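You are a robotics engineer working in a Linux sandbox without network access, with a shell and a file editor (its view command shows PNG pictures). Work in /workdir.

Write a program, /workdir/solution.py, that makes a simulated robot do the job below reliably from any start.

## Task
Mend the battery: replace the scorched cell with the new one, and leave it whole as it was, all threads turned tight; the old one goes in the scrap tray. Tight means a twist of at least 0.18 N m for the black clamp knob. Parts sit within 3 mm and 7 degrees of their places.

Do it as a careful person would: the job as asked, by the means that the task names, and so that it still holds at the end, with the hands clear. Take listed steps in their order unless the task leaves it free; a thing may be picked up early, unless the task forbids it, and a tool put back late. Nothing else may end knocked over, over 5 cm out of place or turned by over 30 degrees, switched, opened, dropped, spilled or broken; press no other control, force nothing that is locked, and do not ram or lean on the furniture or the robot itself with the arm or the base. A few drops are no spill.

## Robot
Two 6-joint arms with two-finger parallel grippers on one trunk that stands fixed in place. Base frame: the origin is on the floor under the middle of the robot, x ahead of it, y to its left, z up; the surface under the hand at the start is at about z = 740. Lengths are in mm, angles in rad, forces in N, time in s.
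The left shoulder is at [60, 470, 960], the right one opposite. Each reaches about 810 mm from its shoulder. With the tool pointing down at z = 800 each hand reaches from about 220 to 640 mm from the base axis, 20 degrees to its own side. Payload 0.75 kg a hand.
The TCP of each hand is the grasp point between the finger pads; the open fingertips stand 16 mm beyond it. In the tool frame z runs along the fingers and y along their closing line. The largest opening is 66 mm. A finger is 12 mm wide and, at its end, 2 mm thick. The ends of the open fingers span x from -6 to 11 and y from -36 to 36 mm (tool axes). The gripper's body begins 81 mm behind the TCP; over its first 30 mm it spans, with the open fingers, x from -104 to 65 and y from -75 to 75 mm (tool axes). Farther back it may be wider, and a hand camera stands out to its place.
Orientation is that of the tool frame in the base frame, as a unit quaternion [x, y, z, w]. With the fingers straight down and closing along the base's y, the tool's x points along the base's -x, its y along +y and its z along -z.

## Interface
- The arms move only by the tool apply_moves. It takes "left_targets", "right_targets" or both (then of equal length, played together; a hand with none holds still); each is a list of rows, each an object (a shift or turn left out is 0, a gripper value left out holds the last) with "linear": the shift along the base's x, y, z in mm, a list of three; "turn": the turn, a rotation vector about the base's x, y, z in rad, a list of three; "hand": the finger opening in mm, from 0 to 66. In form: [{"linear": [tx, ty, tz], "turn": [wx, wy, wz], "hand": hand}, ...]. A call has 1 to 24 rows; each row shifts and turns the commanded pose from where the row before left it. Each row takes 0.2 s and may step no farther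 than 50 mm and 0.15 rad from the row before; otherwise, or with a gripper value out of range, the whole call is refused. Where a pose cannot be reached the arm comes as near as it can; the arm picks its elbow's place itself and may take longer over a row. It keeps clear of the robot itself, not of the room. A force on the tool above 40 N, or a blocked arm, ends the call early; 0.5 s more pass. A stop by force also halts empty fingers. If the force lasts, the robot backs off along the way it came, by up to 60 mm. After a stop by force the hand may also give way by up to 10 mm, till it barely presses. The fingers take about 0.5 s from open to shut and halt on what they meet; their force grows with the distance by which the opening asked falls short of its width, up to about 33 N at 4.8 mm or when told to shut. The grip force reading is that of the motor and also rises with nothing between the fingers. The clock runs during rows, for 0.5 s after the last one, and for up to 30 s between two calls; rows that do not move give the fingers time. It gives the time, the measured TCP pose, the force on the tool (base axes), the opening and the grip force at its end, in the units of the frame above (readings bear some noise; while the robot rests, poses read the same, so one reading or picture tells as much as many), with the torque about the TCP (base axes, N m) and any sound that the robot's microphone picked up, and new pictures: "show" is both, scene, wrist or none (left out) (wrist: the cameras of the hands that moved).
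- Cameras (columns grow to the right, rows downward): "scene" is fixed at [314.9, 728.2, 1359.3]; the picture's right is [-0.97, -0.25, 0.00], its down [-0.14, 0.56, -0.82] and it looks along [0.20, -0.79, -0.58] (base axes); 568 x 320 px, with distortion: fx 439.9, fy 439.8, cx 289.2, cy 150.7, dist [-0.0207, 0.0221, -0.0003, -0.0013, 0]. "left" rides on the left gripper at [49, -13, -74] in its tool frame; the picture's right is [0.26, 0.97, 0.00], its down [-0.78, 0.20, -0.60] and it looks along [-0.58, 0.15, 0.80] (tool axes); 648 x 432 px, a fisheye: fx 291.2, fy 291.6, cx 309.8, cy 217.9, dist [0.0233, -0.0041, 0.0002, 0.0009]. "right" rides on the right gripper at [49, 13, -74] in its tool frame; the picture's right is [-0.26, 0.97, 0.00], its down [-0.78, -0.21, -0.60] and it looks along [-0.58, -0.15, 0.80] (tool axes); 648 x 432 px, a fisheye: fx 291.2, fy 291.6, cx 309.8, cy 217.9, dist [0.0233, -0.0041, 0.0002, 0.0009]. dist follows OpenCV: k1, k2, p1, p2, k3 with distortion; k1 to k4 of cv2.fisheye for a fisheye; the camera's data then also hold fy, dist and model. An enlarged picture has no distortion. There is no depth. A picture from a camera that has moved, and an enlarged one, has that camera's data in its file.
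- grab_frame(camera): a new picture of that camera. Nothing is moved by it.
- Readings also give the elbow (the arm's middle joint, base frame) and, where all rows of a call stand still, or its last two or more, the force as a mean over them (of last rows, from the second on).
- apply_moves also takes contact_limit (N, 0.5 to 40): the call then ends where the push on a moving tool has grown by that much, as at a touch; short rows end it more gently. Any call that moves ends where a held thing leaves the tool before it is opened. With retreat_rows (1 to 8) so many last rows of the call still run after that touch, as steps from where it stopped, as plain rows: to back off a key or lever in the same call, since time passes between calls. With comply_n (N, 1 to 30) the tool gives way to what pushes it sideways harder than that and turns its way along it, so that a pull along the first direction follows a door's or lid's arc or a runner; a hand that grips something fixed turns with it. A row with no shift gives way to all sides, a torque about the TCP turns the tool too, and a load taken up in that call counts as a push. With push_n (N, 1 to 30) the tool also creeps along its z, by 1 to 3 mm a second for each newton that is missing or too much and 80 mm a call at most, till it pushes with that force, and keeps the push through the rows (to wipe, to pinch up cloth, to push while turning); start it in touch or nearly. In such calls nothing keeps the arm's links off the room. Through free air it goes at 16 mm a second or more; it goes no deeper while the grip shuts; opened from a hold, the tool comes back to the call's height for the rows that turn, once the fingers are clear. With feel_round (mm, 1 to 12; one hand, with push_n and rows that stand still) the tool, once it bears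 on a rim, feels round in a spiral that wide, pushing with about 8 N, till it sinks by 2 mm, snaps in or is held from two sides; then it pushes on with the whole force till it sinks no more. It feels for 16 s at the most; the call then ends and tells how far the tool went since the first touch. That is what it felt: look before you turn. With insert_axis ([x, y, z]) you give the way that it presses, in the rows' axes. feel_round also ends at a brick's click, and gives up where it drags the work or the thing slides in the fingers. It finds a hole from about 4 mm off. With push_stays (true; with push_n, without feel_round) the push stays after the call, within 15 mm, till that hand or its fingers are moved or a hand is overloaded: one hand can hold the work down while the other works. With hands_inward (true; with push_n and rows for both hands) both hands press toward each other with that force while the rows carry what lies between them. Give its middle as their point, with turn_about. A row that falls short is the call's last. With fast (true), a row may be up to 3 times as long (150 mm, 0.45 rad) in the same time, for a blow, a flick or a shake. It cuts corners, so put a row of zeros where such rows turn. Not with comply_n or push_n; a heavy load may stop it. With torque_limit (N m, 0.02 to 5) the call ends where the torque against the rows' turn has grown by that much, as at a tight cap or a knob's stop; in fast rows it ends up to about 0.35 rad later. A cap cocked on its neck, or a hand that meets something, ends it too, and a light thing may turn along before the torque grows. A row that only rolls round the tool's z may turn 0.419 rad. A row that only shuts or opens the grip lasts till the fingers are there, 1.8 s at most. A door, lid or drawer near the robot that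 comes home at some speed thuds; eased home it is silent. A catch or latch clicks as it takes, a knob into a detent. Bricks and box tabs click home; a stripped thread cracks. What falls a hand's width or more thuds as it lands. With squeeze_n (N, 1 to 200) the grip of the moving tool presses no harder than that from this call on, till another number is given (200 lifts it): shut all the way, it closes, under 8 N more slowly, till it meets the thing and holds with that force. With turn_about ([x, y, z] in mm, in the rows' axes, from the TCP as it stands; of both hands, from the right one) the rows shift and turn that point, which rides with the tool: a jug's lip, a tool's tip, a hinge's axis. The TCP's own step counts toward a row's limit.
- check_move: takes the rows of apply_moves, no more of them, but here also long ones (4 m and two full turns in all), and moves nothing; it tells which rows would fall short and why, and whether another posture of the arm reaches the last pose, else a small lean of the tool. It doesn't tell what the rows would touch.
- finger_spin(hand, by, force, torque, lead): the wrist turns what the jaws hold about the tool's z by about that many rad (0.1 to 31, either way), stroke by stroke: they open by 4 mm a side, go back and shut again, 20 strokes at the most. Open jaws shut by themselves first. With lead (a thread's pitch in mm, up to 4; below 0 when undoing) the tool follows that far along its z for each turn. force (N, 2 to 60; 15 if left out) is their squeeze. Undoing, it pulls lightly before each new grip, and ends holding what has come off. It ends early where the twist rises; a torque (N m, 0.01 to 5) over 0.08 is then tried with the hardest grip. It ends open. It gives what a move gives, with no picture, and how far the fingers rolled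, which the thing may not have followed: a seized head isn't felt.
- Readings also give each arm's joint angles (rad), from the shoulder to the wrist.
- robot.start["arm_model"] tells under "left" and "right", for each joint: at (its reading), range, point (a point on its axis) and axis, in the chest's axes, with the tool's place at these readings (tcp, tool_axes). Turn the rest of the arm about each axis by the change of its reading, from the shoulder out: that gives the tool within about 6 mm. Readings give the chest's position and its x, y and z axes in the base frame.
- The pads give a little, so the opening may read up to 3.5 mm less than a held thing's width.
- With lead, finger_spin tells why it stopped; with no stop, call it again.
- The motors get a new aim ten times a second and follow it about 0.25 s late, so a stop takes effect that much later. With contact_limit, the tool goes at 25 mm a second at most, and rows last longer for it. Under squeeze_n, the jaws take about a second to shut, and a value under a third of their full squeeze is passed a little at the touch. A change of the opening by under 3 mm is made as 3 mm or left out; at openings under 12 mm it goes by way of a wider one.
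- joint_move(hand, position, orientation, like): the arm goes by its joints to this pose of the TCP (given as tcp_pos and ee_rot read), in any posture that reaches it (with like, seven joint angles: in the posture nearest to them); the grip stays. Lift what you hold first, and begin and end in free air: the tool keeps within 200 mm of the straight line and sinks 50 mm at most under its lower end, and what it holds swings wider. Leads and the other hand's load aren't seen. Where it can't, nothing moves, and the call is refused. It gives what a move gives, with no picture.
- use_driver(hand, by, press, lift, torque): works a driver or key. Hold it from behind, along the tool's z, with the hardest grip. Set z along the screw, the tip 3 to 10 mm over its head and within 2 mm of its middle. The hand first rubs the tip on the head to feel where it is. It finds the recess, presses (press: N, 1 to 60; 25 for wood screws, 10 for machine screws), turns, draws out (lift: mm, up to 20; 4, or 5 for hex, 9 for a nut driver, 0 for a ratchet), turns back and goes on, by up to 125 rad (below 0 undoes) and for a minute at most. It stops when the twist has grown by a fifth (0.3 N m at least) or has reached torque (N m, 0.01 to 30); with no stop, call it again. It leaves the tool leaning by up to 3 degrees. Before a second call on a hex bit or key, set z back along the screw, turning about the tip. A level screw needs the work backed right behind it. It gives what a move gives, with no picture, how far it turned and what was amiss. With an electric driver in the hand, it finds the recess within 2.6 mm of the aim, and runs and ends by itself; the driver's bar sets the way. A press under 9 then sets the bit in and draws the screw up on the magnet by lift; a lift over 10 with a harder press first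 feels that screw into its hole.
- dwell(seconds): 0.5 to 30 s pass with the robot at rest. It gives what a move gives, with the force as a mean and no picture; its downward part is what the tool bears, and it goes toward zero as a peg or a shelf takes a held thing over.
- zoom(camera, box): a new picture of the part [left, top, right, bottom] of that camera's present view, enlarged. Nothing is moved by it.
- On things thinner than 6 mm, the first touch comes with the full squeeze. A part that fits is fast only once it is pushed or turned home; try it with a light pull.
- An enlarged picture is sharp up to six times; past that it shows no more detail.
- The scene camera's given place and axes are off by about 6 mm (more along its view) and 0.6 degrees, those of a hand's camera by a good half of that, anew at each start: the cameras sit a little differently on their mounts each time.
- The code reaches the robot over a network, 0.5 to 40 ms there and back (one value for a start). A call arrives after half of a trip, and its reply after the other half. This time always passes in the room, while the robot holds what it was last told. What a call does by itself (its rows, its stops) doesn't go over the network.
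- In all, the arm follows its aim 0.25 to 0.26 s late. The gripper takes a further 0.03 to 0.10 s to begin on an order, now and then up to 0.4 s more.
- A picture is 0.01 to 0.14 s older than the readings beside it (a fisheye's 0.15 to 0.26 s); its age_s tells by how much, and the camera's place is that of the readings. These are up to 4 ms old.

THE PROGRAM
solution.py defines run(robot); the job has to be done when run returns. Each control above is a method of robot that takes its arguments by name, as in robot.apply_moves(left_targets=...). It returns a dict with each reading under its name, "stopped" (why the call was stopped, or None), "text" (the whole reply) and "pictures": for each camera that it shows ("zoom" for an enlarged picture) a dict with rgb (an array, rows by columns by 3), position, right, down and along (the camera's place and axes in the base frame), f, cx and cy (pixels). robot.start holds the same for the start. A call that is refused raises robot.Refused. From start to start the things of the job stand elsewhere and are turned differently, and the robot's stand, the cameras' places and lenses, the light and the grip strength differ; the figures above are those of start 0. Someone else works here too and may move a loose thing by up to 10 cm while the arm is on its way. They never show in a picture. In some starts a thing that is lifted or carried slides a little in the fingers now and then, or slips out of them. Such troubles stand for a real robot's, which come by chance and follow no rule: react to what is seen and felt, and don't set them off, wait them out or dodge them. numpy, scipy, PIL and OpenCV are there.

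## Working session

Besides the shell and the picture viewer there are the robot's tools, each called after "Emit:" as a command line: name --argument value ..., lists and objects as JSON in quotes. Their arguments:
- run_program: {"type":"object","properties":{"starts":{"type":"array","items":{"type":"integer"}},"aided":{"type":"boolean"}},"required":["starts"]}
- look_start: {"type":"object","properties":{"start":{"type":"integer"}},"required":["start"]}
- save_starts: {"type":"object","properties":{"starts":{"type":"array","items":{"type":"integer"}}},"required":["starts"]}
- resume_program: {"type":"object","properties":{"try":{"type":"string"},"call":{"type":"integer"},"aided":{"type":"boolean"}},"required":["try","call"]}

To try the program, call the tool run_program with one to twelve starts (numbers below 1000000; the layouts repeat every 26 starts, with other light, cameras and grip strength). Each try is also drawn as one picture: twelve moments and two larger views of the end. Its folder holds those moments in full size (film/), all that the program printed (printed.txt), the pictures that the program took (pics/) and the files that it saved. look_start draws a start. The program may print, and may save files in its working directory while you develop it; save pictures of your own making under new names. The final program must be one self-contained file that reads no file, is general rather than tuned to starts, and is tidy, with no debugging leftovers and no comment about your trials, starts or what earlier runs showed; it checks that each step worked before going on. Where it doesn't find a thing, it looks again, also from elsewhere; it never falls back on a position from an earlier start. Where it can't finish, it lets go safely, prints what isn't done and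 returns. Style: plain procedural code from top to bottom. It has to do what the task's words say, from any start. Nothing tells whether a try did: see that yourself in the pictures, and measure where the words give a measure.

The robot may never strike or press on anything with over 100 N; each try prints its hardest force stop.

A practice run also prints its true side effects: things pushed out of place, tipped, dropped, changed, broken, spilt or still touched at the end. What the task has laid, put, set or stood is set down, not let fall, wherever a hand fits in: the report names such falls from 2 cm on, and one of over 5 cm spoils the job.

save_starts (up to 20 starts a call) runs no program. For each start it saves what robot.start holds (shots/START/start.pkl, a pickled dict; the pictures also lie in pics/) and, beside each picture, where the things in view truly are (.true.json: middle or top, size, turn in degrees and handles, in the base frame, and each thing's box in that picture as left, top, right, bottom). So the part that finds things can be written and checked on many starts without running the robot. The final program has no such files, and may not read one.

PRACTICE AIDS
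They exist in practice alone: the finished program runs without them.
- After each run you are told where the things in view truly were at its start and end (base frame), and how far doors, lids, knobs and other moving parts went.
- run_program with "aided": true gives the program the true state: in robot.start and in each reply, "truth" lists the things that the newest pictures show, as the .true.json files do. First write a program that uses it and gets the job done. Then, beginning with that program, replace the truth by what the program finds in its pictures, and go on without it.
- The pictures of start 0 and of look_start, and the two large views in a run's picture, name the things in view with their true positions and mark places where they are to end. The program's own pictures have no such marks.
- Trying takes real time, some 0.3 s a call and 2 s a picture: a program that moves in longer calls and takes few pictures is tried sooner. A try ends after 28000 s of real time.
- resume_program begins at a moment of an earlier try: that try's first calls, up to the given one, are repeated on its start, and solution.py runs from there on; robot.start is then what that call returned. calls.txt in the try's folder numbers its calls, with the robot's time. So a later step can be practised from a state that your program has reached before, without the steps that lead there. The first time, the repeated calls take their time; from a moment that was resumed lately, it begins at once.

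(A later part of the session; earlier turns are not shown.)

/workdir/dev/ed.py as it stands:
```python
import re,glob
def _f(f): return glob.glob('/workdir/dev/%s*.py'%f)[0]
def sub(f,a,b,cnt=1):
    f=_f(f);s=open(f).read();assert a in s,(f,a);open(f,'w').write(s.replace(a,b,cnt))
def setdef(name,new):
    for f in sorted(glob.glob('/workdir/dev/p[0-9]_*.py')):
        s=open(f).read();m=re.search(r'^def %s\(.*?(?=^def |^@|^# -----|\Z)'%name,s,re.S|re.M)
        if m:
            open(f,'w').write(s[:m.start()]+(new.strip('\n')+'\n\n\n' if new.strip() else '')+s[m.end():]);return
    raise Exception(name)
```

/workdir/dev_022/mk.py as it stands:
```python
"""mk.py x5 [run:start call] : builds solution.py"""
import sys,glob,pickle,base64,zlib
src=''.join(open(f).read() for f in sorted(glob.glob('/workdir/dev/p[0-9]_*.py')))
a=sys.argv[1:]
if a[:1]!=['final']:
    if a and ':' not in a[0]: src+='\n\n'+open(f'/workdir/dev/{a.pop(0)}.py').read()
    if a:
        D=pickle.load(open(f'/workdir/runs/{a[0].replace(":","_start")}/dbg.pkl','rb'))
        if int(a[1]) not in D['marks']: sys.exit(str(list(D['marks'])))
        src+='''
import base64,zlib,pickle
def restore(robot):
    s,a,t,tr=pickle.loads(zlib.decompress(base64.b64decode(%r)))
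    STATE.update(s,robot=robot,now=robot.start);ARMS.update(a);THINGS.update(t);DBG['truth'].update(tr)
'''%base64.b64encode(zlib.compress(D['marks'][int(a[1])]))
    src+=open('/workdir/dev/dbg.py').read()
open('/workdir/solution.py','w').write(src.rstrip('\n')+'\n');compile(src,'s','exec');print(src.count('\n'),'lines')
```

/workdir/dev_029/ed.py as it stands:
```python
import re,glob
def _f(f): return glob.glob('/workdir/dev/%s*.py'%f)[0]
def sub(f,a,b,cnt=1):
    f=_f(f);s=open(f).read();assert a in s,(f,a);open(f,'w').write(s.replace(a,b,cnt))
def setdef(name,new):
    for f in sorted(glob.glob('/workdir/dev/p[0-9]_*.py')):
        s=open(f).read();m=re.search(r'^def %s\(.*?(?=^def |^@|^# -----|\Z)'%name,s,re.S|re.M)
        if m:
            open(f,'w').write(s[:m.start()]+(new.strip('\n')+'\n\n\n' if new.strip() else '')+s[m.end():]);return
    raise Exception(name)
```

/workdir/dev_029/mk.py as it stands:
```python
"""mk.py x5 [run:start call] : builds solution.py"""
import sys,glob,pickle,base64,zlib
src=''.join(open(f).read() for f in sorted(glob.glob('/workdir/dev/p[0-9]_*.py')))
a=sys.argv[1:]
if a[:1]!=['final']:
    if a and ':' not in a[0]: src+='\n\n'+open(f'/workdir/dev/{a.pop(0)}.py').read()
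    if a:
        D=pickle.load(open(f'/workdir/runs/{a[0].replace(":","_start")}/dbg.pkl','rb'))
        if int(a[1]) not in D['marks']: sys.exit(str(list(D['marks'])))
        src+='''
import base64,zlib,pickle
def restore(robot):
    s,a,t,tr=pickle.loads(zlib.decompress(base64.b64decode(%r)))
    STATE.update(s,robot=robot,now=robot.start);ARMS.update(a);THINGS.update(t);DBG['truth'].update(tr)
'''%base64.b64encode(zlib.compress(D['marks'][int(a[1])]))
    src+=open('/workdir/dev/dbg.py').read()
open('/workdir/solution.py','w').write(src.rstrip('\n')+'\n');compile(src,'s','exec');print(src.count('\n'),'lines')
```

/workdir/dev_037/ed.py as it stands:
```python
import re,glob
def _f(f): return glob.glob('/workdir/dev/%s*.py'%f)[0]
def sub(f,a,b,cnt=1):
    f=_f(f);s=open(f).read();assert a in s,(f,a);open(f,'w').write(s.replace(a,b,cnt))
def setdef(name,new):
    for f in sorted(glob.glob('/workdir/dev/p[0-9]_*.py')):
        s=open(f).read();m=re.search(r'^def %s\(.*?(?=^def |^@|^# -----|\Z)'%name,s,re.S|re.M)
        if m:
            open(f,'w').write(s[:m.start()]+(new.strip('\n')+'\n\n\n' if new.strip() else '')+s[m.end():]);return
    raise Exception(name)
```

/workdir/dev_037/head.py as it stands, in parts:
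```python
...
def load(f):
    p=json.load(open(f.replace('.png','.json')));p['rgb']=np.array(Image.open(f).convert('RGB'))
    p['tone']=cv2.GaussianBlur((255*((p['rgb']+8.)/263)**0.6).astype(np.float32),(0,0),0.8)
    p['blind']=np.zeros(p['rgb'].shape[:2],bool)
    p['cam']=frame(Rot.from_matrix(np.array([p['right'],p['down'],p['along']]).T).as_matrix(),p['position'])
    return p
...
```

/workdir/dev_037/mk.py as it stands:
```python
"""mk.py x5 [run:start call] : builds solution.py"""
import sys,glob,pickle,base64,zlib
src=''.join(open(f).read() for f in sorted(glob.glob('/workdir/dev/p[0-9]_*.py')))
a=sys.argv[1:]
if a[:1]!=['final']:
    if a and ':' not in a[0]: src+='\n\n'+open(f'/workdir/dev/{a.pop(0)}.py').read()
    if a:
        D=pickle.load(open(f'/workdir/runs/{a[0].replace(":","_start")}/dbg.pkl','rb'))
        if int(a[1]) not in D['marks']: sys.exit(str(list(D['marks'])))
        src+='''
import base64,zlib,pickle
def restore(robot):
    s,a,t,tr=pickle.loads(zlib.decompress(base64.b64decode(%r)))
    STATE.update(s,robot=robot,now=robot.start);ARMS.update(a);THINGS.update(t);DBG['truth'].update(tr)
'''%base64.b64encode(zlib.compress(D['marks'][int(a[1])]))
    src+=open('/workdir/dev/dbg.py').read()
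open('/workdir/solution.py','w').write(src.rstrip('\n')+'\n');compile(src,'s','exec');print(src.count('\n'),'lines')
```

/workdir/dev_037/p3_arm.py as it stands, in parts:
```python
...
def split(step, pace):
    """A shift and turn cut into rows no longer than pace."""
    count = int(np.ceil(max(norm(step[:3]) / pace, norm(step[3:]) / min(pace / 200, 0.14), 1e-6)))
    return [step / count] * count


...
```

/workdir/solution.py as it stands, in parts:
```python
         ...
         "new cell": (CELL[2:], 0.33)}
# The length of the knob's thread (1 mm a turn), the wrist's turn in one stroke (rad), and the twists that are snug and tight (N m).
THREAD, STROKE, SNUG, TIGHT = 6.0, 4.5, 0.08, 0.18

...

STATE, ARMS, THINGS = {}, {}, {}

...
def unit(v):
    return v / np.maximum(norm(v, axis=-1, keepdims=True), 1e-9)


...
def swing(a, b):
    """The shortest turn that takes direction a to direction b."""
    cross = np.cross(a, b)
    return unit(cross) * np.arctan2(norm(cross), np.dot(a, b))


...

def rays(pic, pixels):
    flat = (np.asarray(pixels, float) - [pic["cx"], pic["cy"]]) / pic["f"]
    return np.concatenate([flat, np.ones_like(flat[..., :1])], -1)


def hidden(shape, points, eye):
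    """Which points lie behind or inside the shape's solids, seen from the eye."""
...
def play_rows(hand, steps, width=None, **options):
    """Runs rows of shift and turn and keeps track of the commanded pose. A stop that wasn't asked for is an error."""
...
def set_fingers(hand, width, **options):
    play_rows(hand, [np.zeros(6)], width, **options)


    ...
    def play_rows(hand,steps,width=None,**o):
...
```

```bash
cd /workdir && cat dev/p6_find.py
```

```text
# ---------------------------------------------------------------- finding things

def sample(pic, image, points):
    """The values of an image where the picture shows these points, and which of them it does show."""
    seen = carry(inv(pic["pose"]), points)
    pixels = np.clip(project(pic, seen), -1, 10000).round().astype(int)
    cols, rows = np.moveaxis(np.clip(pixels, 0, np.array(image.shape[1::-1]) - 1), -1, 0)
    shown = (seen[..., 2] > 5) & (cols == pixels[..., 0]) & (rows == pixels[..., 1]) & ~pic["blind"][rows, cols]
    return image[rows, cols], shown


def mean_at(pic, image, points):
    """An image's mean over each set of points. It is lowered where less than half of them show."""
    values, shown = sample(pic, image, points)
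    return (values * shown).sum(-1) / np.maximum(shown.sum(-1), shown.shape[-1] / 2)


def paints(pic):
    """Which pixels have the colour of the table, and which that of each thing, judged against the table's."""
    if "paints" not in pic:
        logs = np.log(cv2.GaussianBlur(pic["rgb"].astype(np.float32), (0, 0), 1.3) + 4)
        colours, shown = sample(pic, logs, MAP[STATE["bare"]])
        arm = ARMS[pic["hand"]]
        if shown.sum() > 1000 and pic["pose"][2, 3] > TABLE + 150:
            arm["table colour"] = np.median(colours[shown], 0)
        logs -= arm.get("table colour", np.median(logs[~pic["blind"]], 0))
        light, warm = logs.max(2), logs[..., 0] - logs[..., 2]
        red, green = logs[..., 0] - logs[..., 1], logs[..., 1] - np.maximum(logs[..., 0], logs[..., 2])
        shaded = (np.abs(warm) < 0.12) & (np.abs(green + 0.02) < 0.09) & (light > -2)
        table = shaded & (light > -1.2)
        dark = ~table & (light < -0.45) & (warm > -0.4) & (red < 0.65)
        pic["paints"] = {"table": table, "shaded table": shaded, "tray": red > 0.65, "new cell": green > 0.07,
                         "lid": (warm < -0.5) & (green < -0.15), "old cell": dark & (green < 0.15),
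                         "knob": dark & (green < 0.07) & (light < -0.8) | (warm - red > 0.6)}
    return pic["paints"]


def has_colour(pic, name, pose):
    covered = shade(pic, carry(pose, corners(THINGS[name]["shape"]))) & ~pic["blind"]
    return covered.any() and paints(pic)[name][covered].mean() > (0.22 if name == "old cell" else 0.42)


def likely_poses(pic, name, stances, places):
    """The poses, best first, in which a thing would just fill a patch of its colour."""
    kind, _, _, size, foot, top = THINGS[name]["shape"][0]
    half, paint = np.r_[np.broadcast_to(size, 2), (top - foot) / 2], paints(pic)[name]
    inside = np.array(list(product((-0.8, -0.3, 0.3, 0.8), repeat=3))) * half * (1 if kind == "box" else [0.75, 0.75, 1])
    outside = np.array([way for way in product((-1, -0.5, 0, 0.5, 1), repeat=3) if 1 in np.abs(way)]) * (half + 5)
    found = []
    for stance in stances:
        inner, outer = carry(stance, inside + middle(name)), carry(stance, outside + middle(name))
        near = places[mean_at(pic, paint, places[:, None] + inner[::9]) > 0.3]
        scores = mean_at(pic, paint, near[:, None] + inner) - 0.7 * mean_at(pic, paint, near[:, None] + outer)
        found += [(score, nudged(stance, place)) for score, place in zip(scores, near) if score > 0.31]
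    return [pose for _, pose in sorted(found, key=lambda pair: -pair[0])]


def match_patch(pic, name, pose):
    """Shifts and turns a pose on the table until the thing covers its patch of colour. Gives it and how well it does."""
    hull = corners(THINGS[name]["shape"])
    patch = paints(pic)[name] & shade(pic, carry(pose, 1.6 * hull - 0.6 * hull.mean(0)), 4) & ~pic["blind"]

    def placed(change):
        return nudged(pose, (change[0], change[1], 0), np.radians(change[2]) * UP)

    def mismatch(change):
        covered = shade(pic, carry(placed(change), hull)) & ~pic["blind"]
        return np.count_nonzero(covered ^ patch) / max(np.count_nonzero(covered | patch), 1)

    best = np.zeros(3)
    for size in (9, -4):
        options = {"initial_simplex": best + size * np.eye(4, 3, -1), "xatol": 0.3, "fatol": 1}
        best = minimize(mismatch, best, method="Nelder-Mead", options=options).x
    return placed(best), 1 - mismatch(best)


def box_round(hand, pose, shape, margin):
    """The part of a hand camera's fisheye picture that shows a shape, and so many mm around it."""
    focus, centre, size = ARMS[hand]["lens"]
    seen = carry(inv(tool(hand) @ ARMS[hand]["mount"]) @ pose, corners(shape))
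    pixels = focus * unit(seen[:, :2]) * np.arccos(unit(seen)[:, 2:]) + centre
    half = np.clip(np.ptp(pixels, axis=0).max() / 2 + focus * margin / norm(seen.mean(0)), 60, 210)
    middle = np.clip((pixels.min(0) + pixels.max(0)) / 2, half, size - half)
    return [int(v) for v in (*(middle - half), *(middle + half))]


def lookout(hand, x, y):
    """A high pose from which the table ahead shows above the fingers."""
    return shift(x, y, TABLE + 290) @ pointing(0.4 * outward(hand, shift(x, y, 0)), 20)


def viewpoint(hand, position, aside=0, distance=90, height=140):
    """A pose from which a position on the table shows well, seen from so many degrees aside of the arm's line."""
    yaw = outward(hand, frame(p=position)) + aside
    distance = max(distance, norm((position - ARMS[hand]["shoulder"])[:2]) - 600)
    return shift(*(position - distance * ahead(yaw))[:2], TABLE + height) @ pointing(yaw, 15)


def adjust(hand, pin):
    """Works out from a hand's sightings how far each joint's reading is off, and where the battery stands.

    With pin, that place is noted for the battery; otherwise the arm's own base is shifted to agree.
    """
    arm = ARMS[hand]
    doubt = np.r_[np.radians([0.1, 0.3, 0.5, 4, 4, 4]), 300, 300, 30]
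    readings, seen = zip(*[(reading, inv(arm["mount"] @ T)) for reading, T in arm["sightings"]])

    def battery(guess):
        return nudged(STATE["battery"], (*guess[6:8], 0), guess[8] * UP)

    def misfit(guess):
        misses = [np.concatenate(between(bent(hand, R, guess[:6]), battery(guess) @ T)) for R, T in zip(readings, seen)]
        return np.r_[np.ravel(misses / np.array([1, 1, 1.5, 0.005, 0.005, 0.005])), guess / doubt]

    best = least_squares(misfit, np.zeros(9), x_scale="jac").x
    arm.update(offsets=best[:6], base=np.eye(4) if pin else STATE["battery"] @ inv(battery(best)))
    STATE["battery"] = arm["base"] @ battery(best)
    correct(hand, STATE["battery"] @ seen[-1])
    for name, thing in THINGS.items():
        if thing["seat"]:
            seat(name, *thing["seat"])


def take_bearings(hand, pin=False, yaws=(-8, 0, 8)):
    """Corrects the arm's readings by a view of the battery from afar. Tells whether it was seen."""
    shape = battery_shape()
    pic = look(hand, box_round(hand, at(0, 0, 0), shape, 35))
    T, _ = best_fit(pic, shape, [inv(pic["pose"]) @ at(0, 0, 0, yaw) for yaw in yaws], 30, (20, 4, 6))
    T, share = fit(pic, shape, T, 5, (15, 3, 3))
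    if share < 0.68 or sample(pic, pic["blind"], carry(pic["pose"] @ T, corners(shape)))[1].mean() < 0.6:
        return False
    ARMS[hand]["sightings"].append((read_pose(hand), T))
    adjust(hand, pin)
    return True


def spot_battery(hand):
    """Looks for the battery from where the hand is, by its blue lid."""
    stances = [shift(0, 0, LID_SEAT) @ turn("z", yaw) for yaw in range(-45, 45, 15)]
    for lid in candidates(snap(hand, WIDE), "lid", stances, MAP.reshape(-1, 3)):
        STATE["battery"] = shift(*lid[:2, 3], TABLE)
        if take_bearings(hand, True, range(-90, 90, 15)):
            return True
    return False


def find_battery(first):
    for hand in (other_hand(first), first):
        calibrate(hand)
        park(hand)
    for x, y in ((320, 150), (320, 0), (220, 150), (400, 120), (300, 420)):
        for hand in (first, other_hand(first)):
            sweep(hand, [lookout(hand, x, y * side_of(hand))], 35)
            calibrate(hand)
            if spot_battery(hand):
                return
    raise RuntimeError("the battery is nowhere to be seen")


def survey_views(hand):
    x, y, _ = at(0, 0, 0)[:3, 3]
    return [lookout(hand, x - 170, y + aside * side_of(hand)) for aside in (150, 20, -100)]


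def learn_arm(hand, pin=False):
    """Takes bearings on the battery from several sides, unless that has been done."""
    arm = ARMS[hand]
    views = survey_views(hand) + [viewpoint(hand, at(0, 0, 0)[:3, 3], aside, 70, 230) for aside in (0, 40, -40)]
    for view in views:
        if len(arm["sightings"]) < 3 + pin or not arm["calibrated"]:
            travel(hand, view, 66)
            calibrate(hand)
            take_bearings(hand, pin)
    if not (arm["sightings"] and arm["calibrated"]):
        raise RuntimeError(f"the {hand} hand's camera can't take its bearings")


def overview(hand, sought=None):
    """A wide picture in which the battery and the known things are masked, but for the one that is sought."""
    pic, battery = look(hand, WIDE), battery_shape()
    solids = [(at(0, 0, 0), battery[1:])] + [(at(0, 0, 0), battery[:1])] * (sought in (None, "tray"))
    solids += [(thing["pose"], thing["shape"]) for name, thing in THINGS.items()
               if thing["pose"] is not None and not (sought and name in (sought, "tray"))]
    for pose, shape in solids:
        pic["blind"] = pic["blind"] | shade(pic, carry(pose, corners(shape)), 6)
    return pic


def candidates(pic, name, stances, places):
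    """The few likeliest poses in a wide picture that are apart from one another and have table or tray round them."""
    size = np.abs(corners(THINGS[name]["shape"]) - middle(name)).max()
    around = np.array([ahead(a) * (1.4 * size + r) for a in range(0, 360, 15) for r in (10, 25, 40)])
    ground, chosen = paints(pic)["table"] | paints(pic)["tray"], []
    for pose in likely_poses(pic, name, stances, places):
        centre = carry(pose, middle(name))
        if all(norm(centre - carry(other, middle(name))) > 2 * size for other in chosen):
            if mean_at(pic, ground, centre + around) > 0.3 + 2 * mean_at(pic, paints(pic)[name], centre + around):
                chosen.append(pose)
    return chosen[:3]


def spot_tray(hand):
    pic, last = overview(hand, "tray"), THINGS["tray"]["pose"]
    places = MAP[norm(MAP - at(0, 0, 0)[:3, 3], axis=2) < 420]
    for pose in candidates(pic, "tray", [turn("z", yaw) for yaw in range(0, 180, 15)], places):
        guesses = [pose @ turn("z", yaw) for yaw in range(0, 180, 45)] + [last] * (last is not None)
        pose, share = max((match_patch(pic, "tray", guess) for guess in guesses), key=itemgetter(1))
        if share > 0.8:
            THINGS["tray"]["pose"] = pose
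            return True
    return False


def right_way_round(pic, name, T):
    """Tells a thing's ends apart by the marks on one of them. Gives None where neither end faces the camera.

    From too far to see the marks, the thing is taken to be the right way up until it is seen from nearer.
    """
    poses = [T, about_middle(name, T, turn("y", 180))]
    if name not in MARKS or norm(T[:3, 3]) > 330:
        return poses[int(lean(pic["pose"] @ T) > 120)]
    marks, limit = MARKS[name]
    for this, other in (poses, poses[::-1]):
        to_eye = unit(inv(this)[:3, 3] - marks[0][4] * UP)
        if to_eye[2] * np.sign(marks[0][4] - middle(name)[2]) > (0.6 if name == "lid" else 0.25):
            this, _ = settle(pic, THINGS[name]["shape"], this, this, (1, 1, 0.01), 0.8)
            return this if settle(pic, marks, this, this, (0.2, 0.2, 0.2), 0.8)[1] > limit else other
    return None


def sight(pic, name, reach, doubt):
    """Measures a thing near where it is thought to be. Tells whether it is there, and the same way round."""
    thing = THINGS[name]
    T, share = fit(pic, thing["shape"], inv(pic["pose"]) @ thing["pose"], reach,
                   (doubt, 0.7 if lean(thing["pose"]) < 1 else 4, 5 if name == "lid" else 0.01))
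    if share < 0.6 or not has_colour(pic, name, pic["pose"] @ T):
        return False
    marked = right_way_round(pic, name, T)
    if marked is not None and marked[:3, 2] @ T[:3, 2] < 0:
        return False
    thing["pose"] = levelled(name, pic["pose"] @ T)
    return True


def believe(pic, name, T):
    """Notes a fitted pose if the thing has its colour there, and something to rest on. Tells whether it did."""
    pose, eye = levelled(name, pic["pose"] @ T), pic["pose"][:3, 3]
    height = lowest(name, pose) - TABLE
    on_battery = norm((carry(pose, middle(name)) - at(0, 0, 0)[:3, 3])[:2]) < 32
    if not (-10 < height < (100 if on_battery else 32) and has_colour(pic, name, pose)):
        return False
    sink = height / (eye[2] - TABLE) if height < 8 else 0
    THINGS[name]["pose"] = nudged(pose, sink * (pose[:3, 3] - eye))
    return True


def recognise(pic, name, position):
    """Measures a thing that stands, lies or leans near a position. Tells whether it is there.

    On top of the battery nothing else can be taken for it, so there every stance is tried and a poorer fit will do.
    """
    shape, spin = THINGS[name]["shape"], 6 if name == "lid" else 0.01
    places = position + np.array(list(product(range(-21, 22, 3), range(-21, 22, 3), [0])))
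    for pitches, doubt in (([0], 2), ([90], 6), ([12, 25, 45, 65, 78], 12)):
        stances = [resting(name, yaw, pitch) for pitch in pitches
                   for yaw in range(0, {0: 90 if name == "lid" else 1, 90: 180}.get(pitch, 360), 10)]
        guesses = {}
        for pose in likely_poses(pic, name, stances, places):
            guesses.setdefault(pose[:3, :3].tobytes(), pose)
        guesses = [inv(pic["pose"]) @ match_patch(pic, name, pose)[0] for pose in list(guesses.values())[:doubt]]
        if not guesses:
            continue
        T, share = best_fit(pic, shape[:1], guesses, 10, (12, doubt, spin))
        T = right_way_round(pic, name, T) if share > 0.6 else None
        if T is None:
            continue
        T, share = fit(pic, shape, T, 2, (12, doubt, spin))
        if share > 0.78 and believe(pic, name, T):
            return True
    if position[2] < TABLE + LID_SEAT:
        return False
    stances = [resting(name, yaw, pitch) for pitch in range(0, 181, 18) for yaw in range(0, 360, 30)]
    T, share = best_fit(pic, shape, [inv(pic["pose"]) @ nudged(T, position) for T in stances], 14, (12, 12, 3 * spin))
    return share > 0.66 and believe(pic, name, T)


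def spot(hand, name):
    """Looks for a thing on the table and on top of the battery in a wide picture, and makes sure in an enlarged one.

    The leaflets, which show pictures of the same things, are left out.
    """
    if name == "tray":
        return spot_tray(hand)
    off = norm(MAP - at(0, 0, 0)[:3, 3], axis=2)
    stances = [resting(name, yaw, pitch) for pitch in (0, 90) for yaw in range(0, 90 + pitch, 15)]
    places = MAP[(off < 420) & (MAP[..., 0] > STAND[0]) & (STATE["clutter"] < 70)]
    poses = candidates(overview(hand, name), name, stances, places)
    if name == ("knob" if THINGS["lid"]["seat"] else "lid"):
        poses += likely_poses(look(hand, WIDE), name, stances[:6], MAP[off < 35] + KNOB_SEAT * UP)[:1]
    for pose in poses:
        pic = look(hand, box_round(hand, pose, THINGS[name]["shape"], 28))
        if recognise(pic, name, np.r_[carry(pose, middle(name))[:2], lowest(name, pose)]):
            return True
    return False


def survey(hand):
    """Finds the loose things, and maps where the table is bare and how high the rest may be.

    Behind the battery, what isn't table may rise as steeply as the leaflets do; the other things are low.
    """
    learn_arm(hand, pin=True)
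    behind = STATE["clutter"] = np.maximum(MAP[..., 0] - at(0, 0, 0)[0, 3] - 70, 0)
    missing = [name for name in ("new cell", "tray") if THINGS[name]["pose"] is None]
    bare, seen = np.zeros((2, *MAP.shape[:2]), bool)
    for view in survey_views(hand)[::-1]:
        travel(hand, view)
        missing = [name for name in missing if not spot(hand, name)]
        pic = overview(hand)
        table, shown = sample(pic, paints(pic)["table"], MAP)
        bare, seen = bare | (table & shown), seen | shown
    bare &= ~np.logical_or.accumulate(seen & ~bare & (behind > 45))
    depth = cv2.distanceTransform((~bare).astype(np.uint8), cv2.DIST_L2, 5) * SQUARE
    STATE["clutter"] = np.minimum(2 * depth + 10, 45 + 3 * behind) * (seen & ~bare)
    STATE["bare"] = bare


def find(hand, name):
    """Looks for a loose thing where it was last seen, from several sides, and then all round the battery."""
    centre, last = at(0, 0, 0)[:3, 3], THINGS[name]["pose"]
    for h in (hand, other_hand(hand)):
        views = [] if last is None else [viewpoint(h, last[:3, 3], aside, 70, 165) for aside in (0, 50, -50, 95, -95)]
        views += [lookout(h, centre[0] + x, centre[1] + y * side_of(h))
                  for x, y in ((-170, 0), (-170, 200), (-40, 200), (-40, 0), (-100, -150), (-260, -100), (-260, 100))]
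        ARMS[h]["error"] = np.zeros((2, 3))
        learn_arm(h)
        for view in views:
            if awkward(h, within_reach(h, view)) < 1:
                travel(h, view @ ARMS[h]["grip"], None if ARMS[h]["holds"] else 66)
                if spot(h, name):
                    return
    raise RuntimeError(f"the {name} is nowhere to be seen")


def green_tops(pic):
    """For each socket, the share of the rim of the cell in it that is green."""
    rims = np.array([[8 * ahead(a) + (x, y, CELL_SEAT + 63.8) for a in range(0, 360, 5)] for x, y in SOCKETS])
    return 1 - mean_at(pic, ~paints(pic)["new cell"], carry(at(0, 0, 0), rims))


def find_scorched(hand):
    for aside in (30, 0, -30, 60):
        travel(hand, viewpoint(hand, at(0, 0, 0)[:3, 3], aside, 45, 125), 66)
        shares = green_tops(sight_battery(hand))
        worst, second = np.argsort(shares)[:2]
        if shares[second] - shares[worst] > 0.3:
            for name, (x, y) in zip(CELLS, np.roll(SOCKETS, -worst, 0)):
                seat(name, x, y, CELL_SEAT)
            STATE["socket"] = SOCKETS[worst]
            return
    raise RuntimeError("no cell looks scorched")
```

```bash
cd /workdir && python3 - <<'E'
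import pickle
D=pickle.load(open('runs/038_start96/dbg.pkl','rb'))
for k in ('black clamp knob','blue contact lid','scorched cell'): print(D['truth'].get(k))
E
python3 dev/mk.py final; awk 'length>125{print FILENAME":"FNR": "length}' solution.py; python3 - <<'E'
import ast,re
src=open('/workdir/solution.py').read();t=ast.parse(src)
names=[n.name for n in t.body if isinstance(n,ast.FunctionDef)]
for n in t.body:
    if isinstance(n,ast.Assign):
        for x in ast.walk(n.targets[0]):
            if isinstance(x,ast.Name): names.append(x.id)
    if isinstance(n,(ast.Import,ast.ImportFrom)): names+=[a.asname or a.name for a in n.names]
used={}
for x in ast.walk(t):
    if isinstance(x,ast.Name) and isinstance(x.ctx,ast.Load): used[x.id]=used.get(x.id,0)+1
print('unused',[n for n in names if n not in used]); print('dups',{n for n in names if names.count(n)>1})
for f in ast.walk(t):
    if isinstance(f,ast.FunctionDef):
        loads={x.id for x in ast.walk(f) if isinstance(x,ast.Name) and isinstance(x.ctx,ast.Load)}
        st={x.id for x in ast.walk(f) if isinstance(x,ast.Name) and isinstance(x.ctx,ast.Store)}|{a.arg for a in f.args.args}
        if st-loads-{'_'}: print(f.name,st-loads-{'_'})
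print(len(names))
E
cat dev/p1_geom.py; grep -n "squeeze_n\|set_fingers(" solution.py
```

```text
{'name': 'black clamp knob', 'centre': [470.0, 105.0, 832.0], 'size': [28.0, 28.0, 16.0], 'yaw': -137.0, 'tilt': 0, 'foot_top_z': [824.0, 840.0]}
{'name': 'blue contact lid', 'centre': [469.0, 105.0, 817.0], 'size': [56.0, 56.0, 14.0], 'yaw': -90.0, 'tilt': 0, 'foot_top_z': [810.0, 824.0]}
{'name': 'scorched cell', 'centre': [412.0, -60.0, 776.0], 'size': [18.0, 18.0, 65.0], 'yaw': 166.0, 'tilt': 0, 'foot_top_z': [744.0, 809.0]}
1847 lines
solution.py:43: 132
unused ['swing', 'rays', 'run']
dups set()
212
# ---------------------------------------------------------------- frames

def frame(R=np.eye(3), p=(0, 0, 0)):
    T = np.eye(4)
    T[:3, :3], T[:3, 3] = R, p
    return T


def shift(x, y, z):
    return frame(p=(x, y, z))


def turn(axis, degrees):
    return frame(Rot.from_euler(axis, degrees, degrees=True).as_matrix())


def carry(T, points):
    return np.asarray(points, float) @ T[:3, :3].T + T[:3, 3]


def rotvec(T):
    return Rot.from_matrix(T[:3, :3]).as_rotvec()


def nudged(T, move, spin=(0, 0, 0)):
    """T shifted, and turned about its own origin, both in the outer frame's axes."""
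    return frame(Rot.from_rotvec(spin).as_matrix() @ T[:3, :3], T[:3, 3] + move)


def above(T, height):
    return nudged(T, height * UP)


def between(A, B):
    """The shift and the turn that take pose A to pose B."""
    return B[:3, 3] - A[:3, 3], rotvec(B[:3, :3] @ A[:3, :3].T)


def unit(v):
    return v / np.maximum(norm(v, axis=-1, keepdims=True), 1e-9)


def wrap(degrees, period=360):
    return (degrees + period / 2) % period - period / 2


def heading(v):
    return np.degrees(np.arctan2(v[1], v[0]))


def ahead(degrees):
    return np.array([np.cos(np.radians(degrees)), np.sin(np.radians(degrees)), 0])


def swing(a, b):
    """The shortest turn that takes direction a to direction b."""
    cross = np.cross(a, b)
    return unit(cross) * np.arctan2(norm(cross), np.dot(a, b))


def lean(T):
    return np.degrees(np.arccos(np.clip(T[2, 2], -1, 1)))


608:def set_fingers(hand, width, **options):
1343:    set_fingers(hand, 0)
1363:    set_fingers(hand, THINGS[name]["width"] + 3)
1364:    set_fingers(hand, THINGS[name]["open"])
1530:    set_fingers(hand, THINGS["knob"]["open"])
1767:        set_fingers(hand, min(opening(hand) + 8, 66))
```

```bash
cd /workdir && cat > dev/an38.py <<'E'
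import pickle,glob,re,sys
for f in sorted(sum([glob.glob(f'/workdir/runs/{r}_start*') for r in sys.argv[1:]],[])):
    try: D=pickle.load(open(f+'/dbg.pkl','rb'))
    except Exception: continue
    txt=open(f+'/printed.txt').read()
    m=re.findall(r">> insert \['\w+', 5.0\] call (\d+)",txt)
    if not m or not D['truth']: continue
    out=[]
    for n in sorted(D['snaps']):
        t=D['snaps'][n]['truth'].get('black clamp knob')
        if n>int(m[-1]) and t:
            s=f"{t['yaw']:.0f}/{t['centre'][2]-832:.0f}"
            if not out or out[-1]!=s: out.append(s)
    print(f.split('/')[-1],' '.join(out[1:]))
E
python3 dev/an38.py 031 034 038
```

```text
031_start72 52/21 -76/5 27/5 130/4 -127/3 -25/3 78/2 -179/1 -76/1 38/0 18/0 1/0 -2/0 -4/0
031_start73 83/23 -45/5 58/5 160/4 -97/3 7/3 111/2 -147/1 -44/1 71/0 56/0 48/0 43/0 39/0
031_start75 93/24 93/9 94/22 -36/6 67/5 170/4 -87/3 16/3 119/2 -138/1 -35/1 78/0 64/0 58/0 51/0 47/0
031_start76 97/18 -31/5 71/5 174/4 -83/3 20/3 122/2 -135/1 -32/0 73/0 59/0 55/0 51/0 44/0
031_start77 102/19 102/6 -155/5 -53/4 50/4 153/3 -104/2 -1/2 102/1 -155/0 89/0 75/0 69/0 65/0 60/0
031_start78 -125/21 106/5 -151/5 -48/4 56/3 158/3 -99/2 3/1 106/0 -135/0 -155/0 -168/0 -173/0 -176/0
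031_start80 83/20 82/6 -46/6 57/5 160/4 -98/3 5/3 108/2 -149/1 -46/1 58/0 44/0 31/0 25/0 21/0
031_start81 25/23 -104/6 -1/5 101/4 -156/3 -53/3 49/2 152/1 -105/1 0/0 -13/0 -27/0 -34/0 -36/0
031_start82 129/20 1/5 104/5 -154/4 -51/3 52/3 156/2 -101/1 2/1 112/0 91/0 80/0 74/0 70/0 68/0 66/0 63/0 62/0
034_start79 33/21 -95/5 8/5 109/4 -149/3 -46/3 58/2 160/1 -96/0 7/0 -12/0 -25/0 -30/0 -33/0 -36/0
034_start81 68/21 -61/5 42/5 144/4 -113/3 -10/3 93/2 -164/1 -61/0 50/0 30/0 17/0 10/0 5/0
034_start82 -50/22 -178/6 -76/5 27/4 131/3 -127/3 -25/2 79/1 -177/1 -74/0 -104/0 -115/0 -120/0 -123/0 -126/0
034_start83 -24/20 -153/5 -50/5 52/4 155/3 -102/3 2/2 104/1 -153/0 -37/0 -52/0 -64/0 -69/0 -74/0
034_start84 -27/23 -155/5 -52/5 51/4 153/3 -104/3 0/2 103/1 -155/0 -38/0 -59/0 -72/0 -81/0 -87/0 -89/0
034_start85 -146/30 86/5 -171/5 -68/4 34/3 137/3 -120/2 -17/1 87/1 -160/0 -177/0 179/0 174/0 170/0
038_start74 179/19 52/6 155/5 -102/4 1/3 104/3 -153/2 -50/1 53/1 158/0 140/0 127/0 123/0 119/0 117/0
038_start89 -60/23 -60/10 -60/23 -60/9 -60/23 -59/9 -59/25 171/5 -86/5 16/4 119/3 -138/3 -36/2 67/1 170/0 -76/0 -97/0 -117/0 -120/0 -122/0
038_start90 -180/22 52/5 155/5 -102/4 1/3 104/3 -153/2 -50/1 52/1 164/0 145/0 135/0 127/0 123/0 120/0 117/0 115/0
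038_start91 -68/22 165/5 -92/5 11/4 113/3 -144/3 -42/2 61/1 165/0 -79/0 -100/0 -115/0 -121/0 -123/0
038_start92 -64/23 -64/11 -63/21 168/6 -90/5 13/4 116/3 -141/3 -38/2 65/1 168/1 -88/0 -102/0 -119/0 -123/0 -126/0 -128/0 -130/0
038_start93 -71/22 -70/9 -70/26 -71/8 161/5 -97/5 5/4 108/3 -151/3 -47/2 56/1 159/0 -92/0 -111/0 -121/0 -124/0 -127/0
038_start94 -50/24 -179/6 -76/5 26/4 129/3 -128/3 -25/2 78/1 -180/0 -76/0 -80/0 -96/0 -106/0 -110/0 -114/0 -116/0 -119/0 -121/0
038_start95 -55/22 178/6 -80/5 23/4 125/3 -132/3 -30/2 74/1 177/0 -67/0 -89/0 -103/0 -110/0 -114/0 -117/0
038_start96 -82/22 150/5 -108/5 -5/4 98/3 -159/3 -57/2 46/1 148/0 -94/0 -115/0 -131/0 -134/0 -137/0
```

```bash
cd /workdir/dev && python3 - <<'E'
from ed import *
sub('p1','''def swing(a, b):
    """The shortest turn that takes direction a to direction b."""
    cross = np.cross(a, b)
    return unit(cross) * np.arctan2(norm(cross), np.dot(a, b))


''','')
sub('p2','''def rays(pic, pixels):
    flat = (np.asarray(pixels, float) - [pic["cx"], pic["cy"]]) / pic["f"]
    return np.concatenate([flat, np.ones_like(flat[..., :1])], -1)


''','')
sub('p0','''# The length of the knob's thread (1 mm a turn), the wrist's turn in one stroke (rad), and the twists that are snug and tight (N m).
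THREAD, STROKE, SNUG, TIGHT = 6.0, 4.5, 0.08, 0.18''','''# The length of the knob's thread (1 mm a turn), and the wrist's turn in one stroke (rad).
THREAD, STROKE = 6.0, 4.5
# The twists at which the knob bears on the lid, and at which it is tight (N m).
SNUG, TIGHT = 0.08, 0.18''')
sub('p0','''STATE, ARMS, THINGS = {}, {}, {}''','''# What is known of the job as a whole, of each arm, and of each thing.
STATE, ARMS, THINGS = {}, {}, {}''')
sub('p3','''def set_fingers(hand, width, **options):
    play_rows(hand, [np.zeros(6)], width, **options)''','''def set_fingers(hand, width):
    play_rows(hand, [np.zeros(6)], width)''')
E
cd .. && python3 dev/mk.py final && awk 'length>122{print FNR": "length}' solution.py; grep -n -i -E "start [0-9]|trial|debug|earlier|open\(|pickle|truth" solution.py; cp solution.py dev/final_039.txt
```

```text
1839 lines
50: 123
723: 123
1360: 123
1373: 123
1613: 124
1816: 124
```

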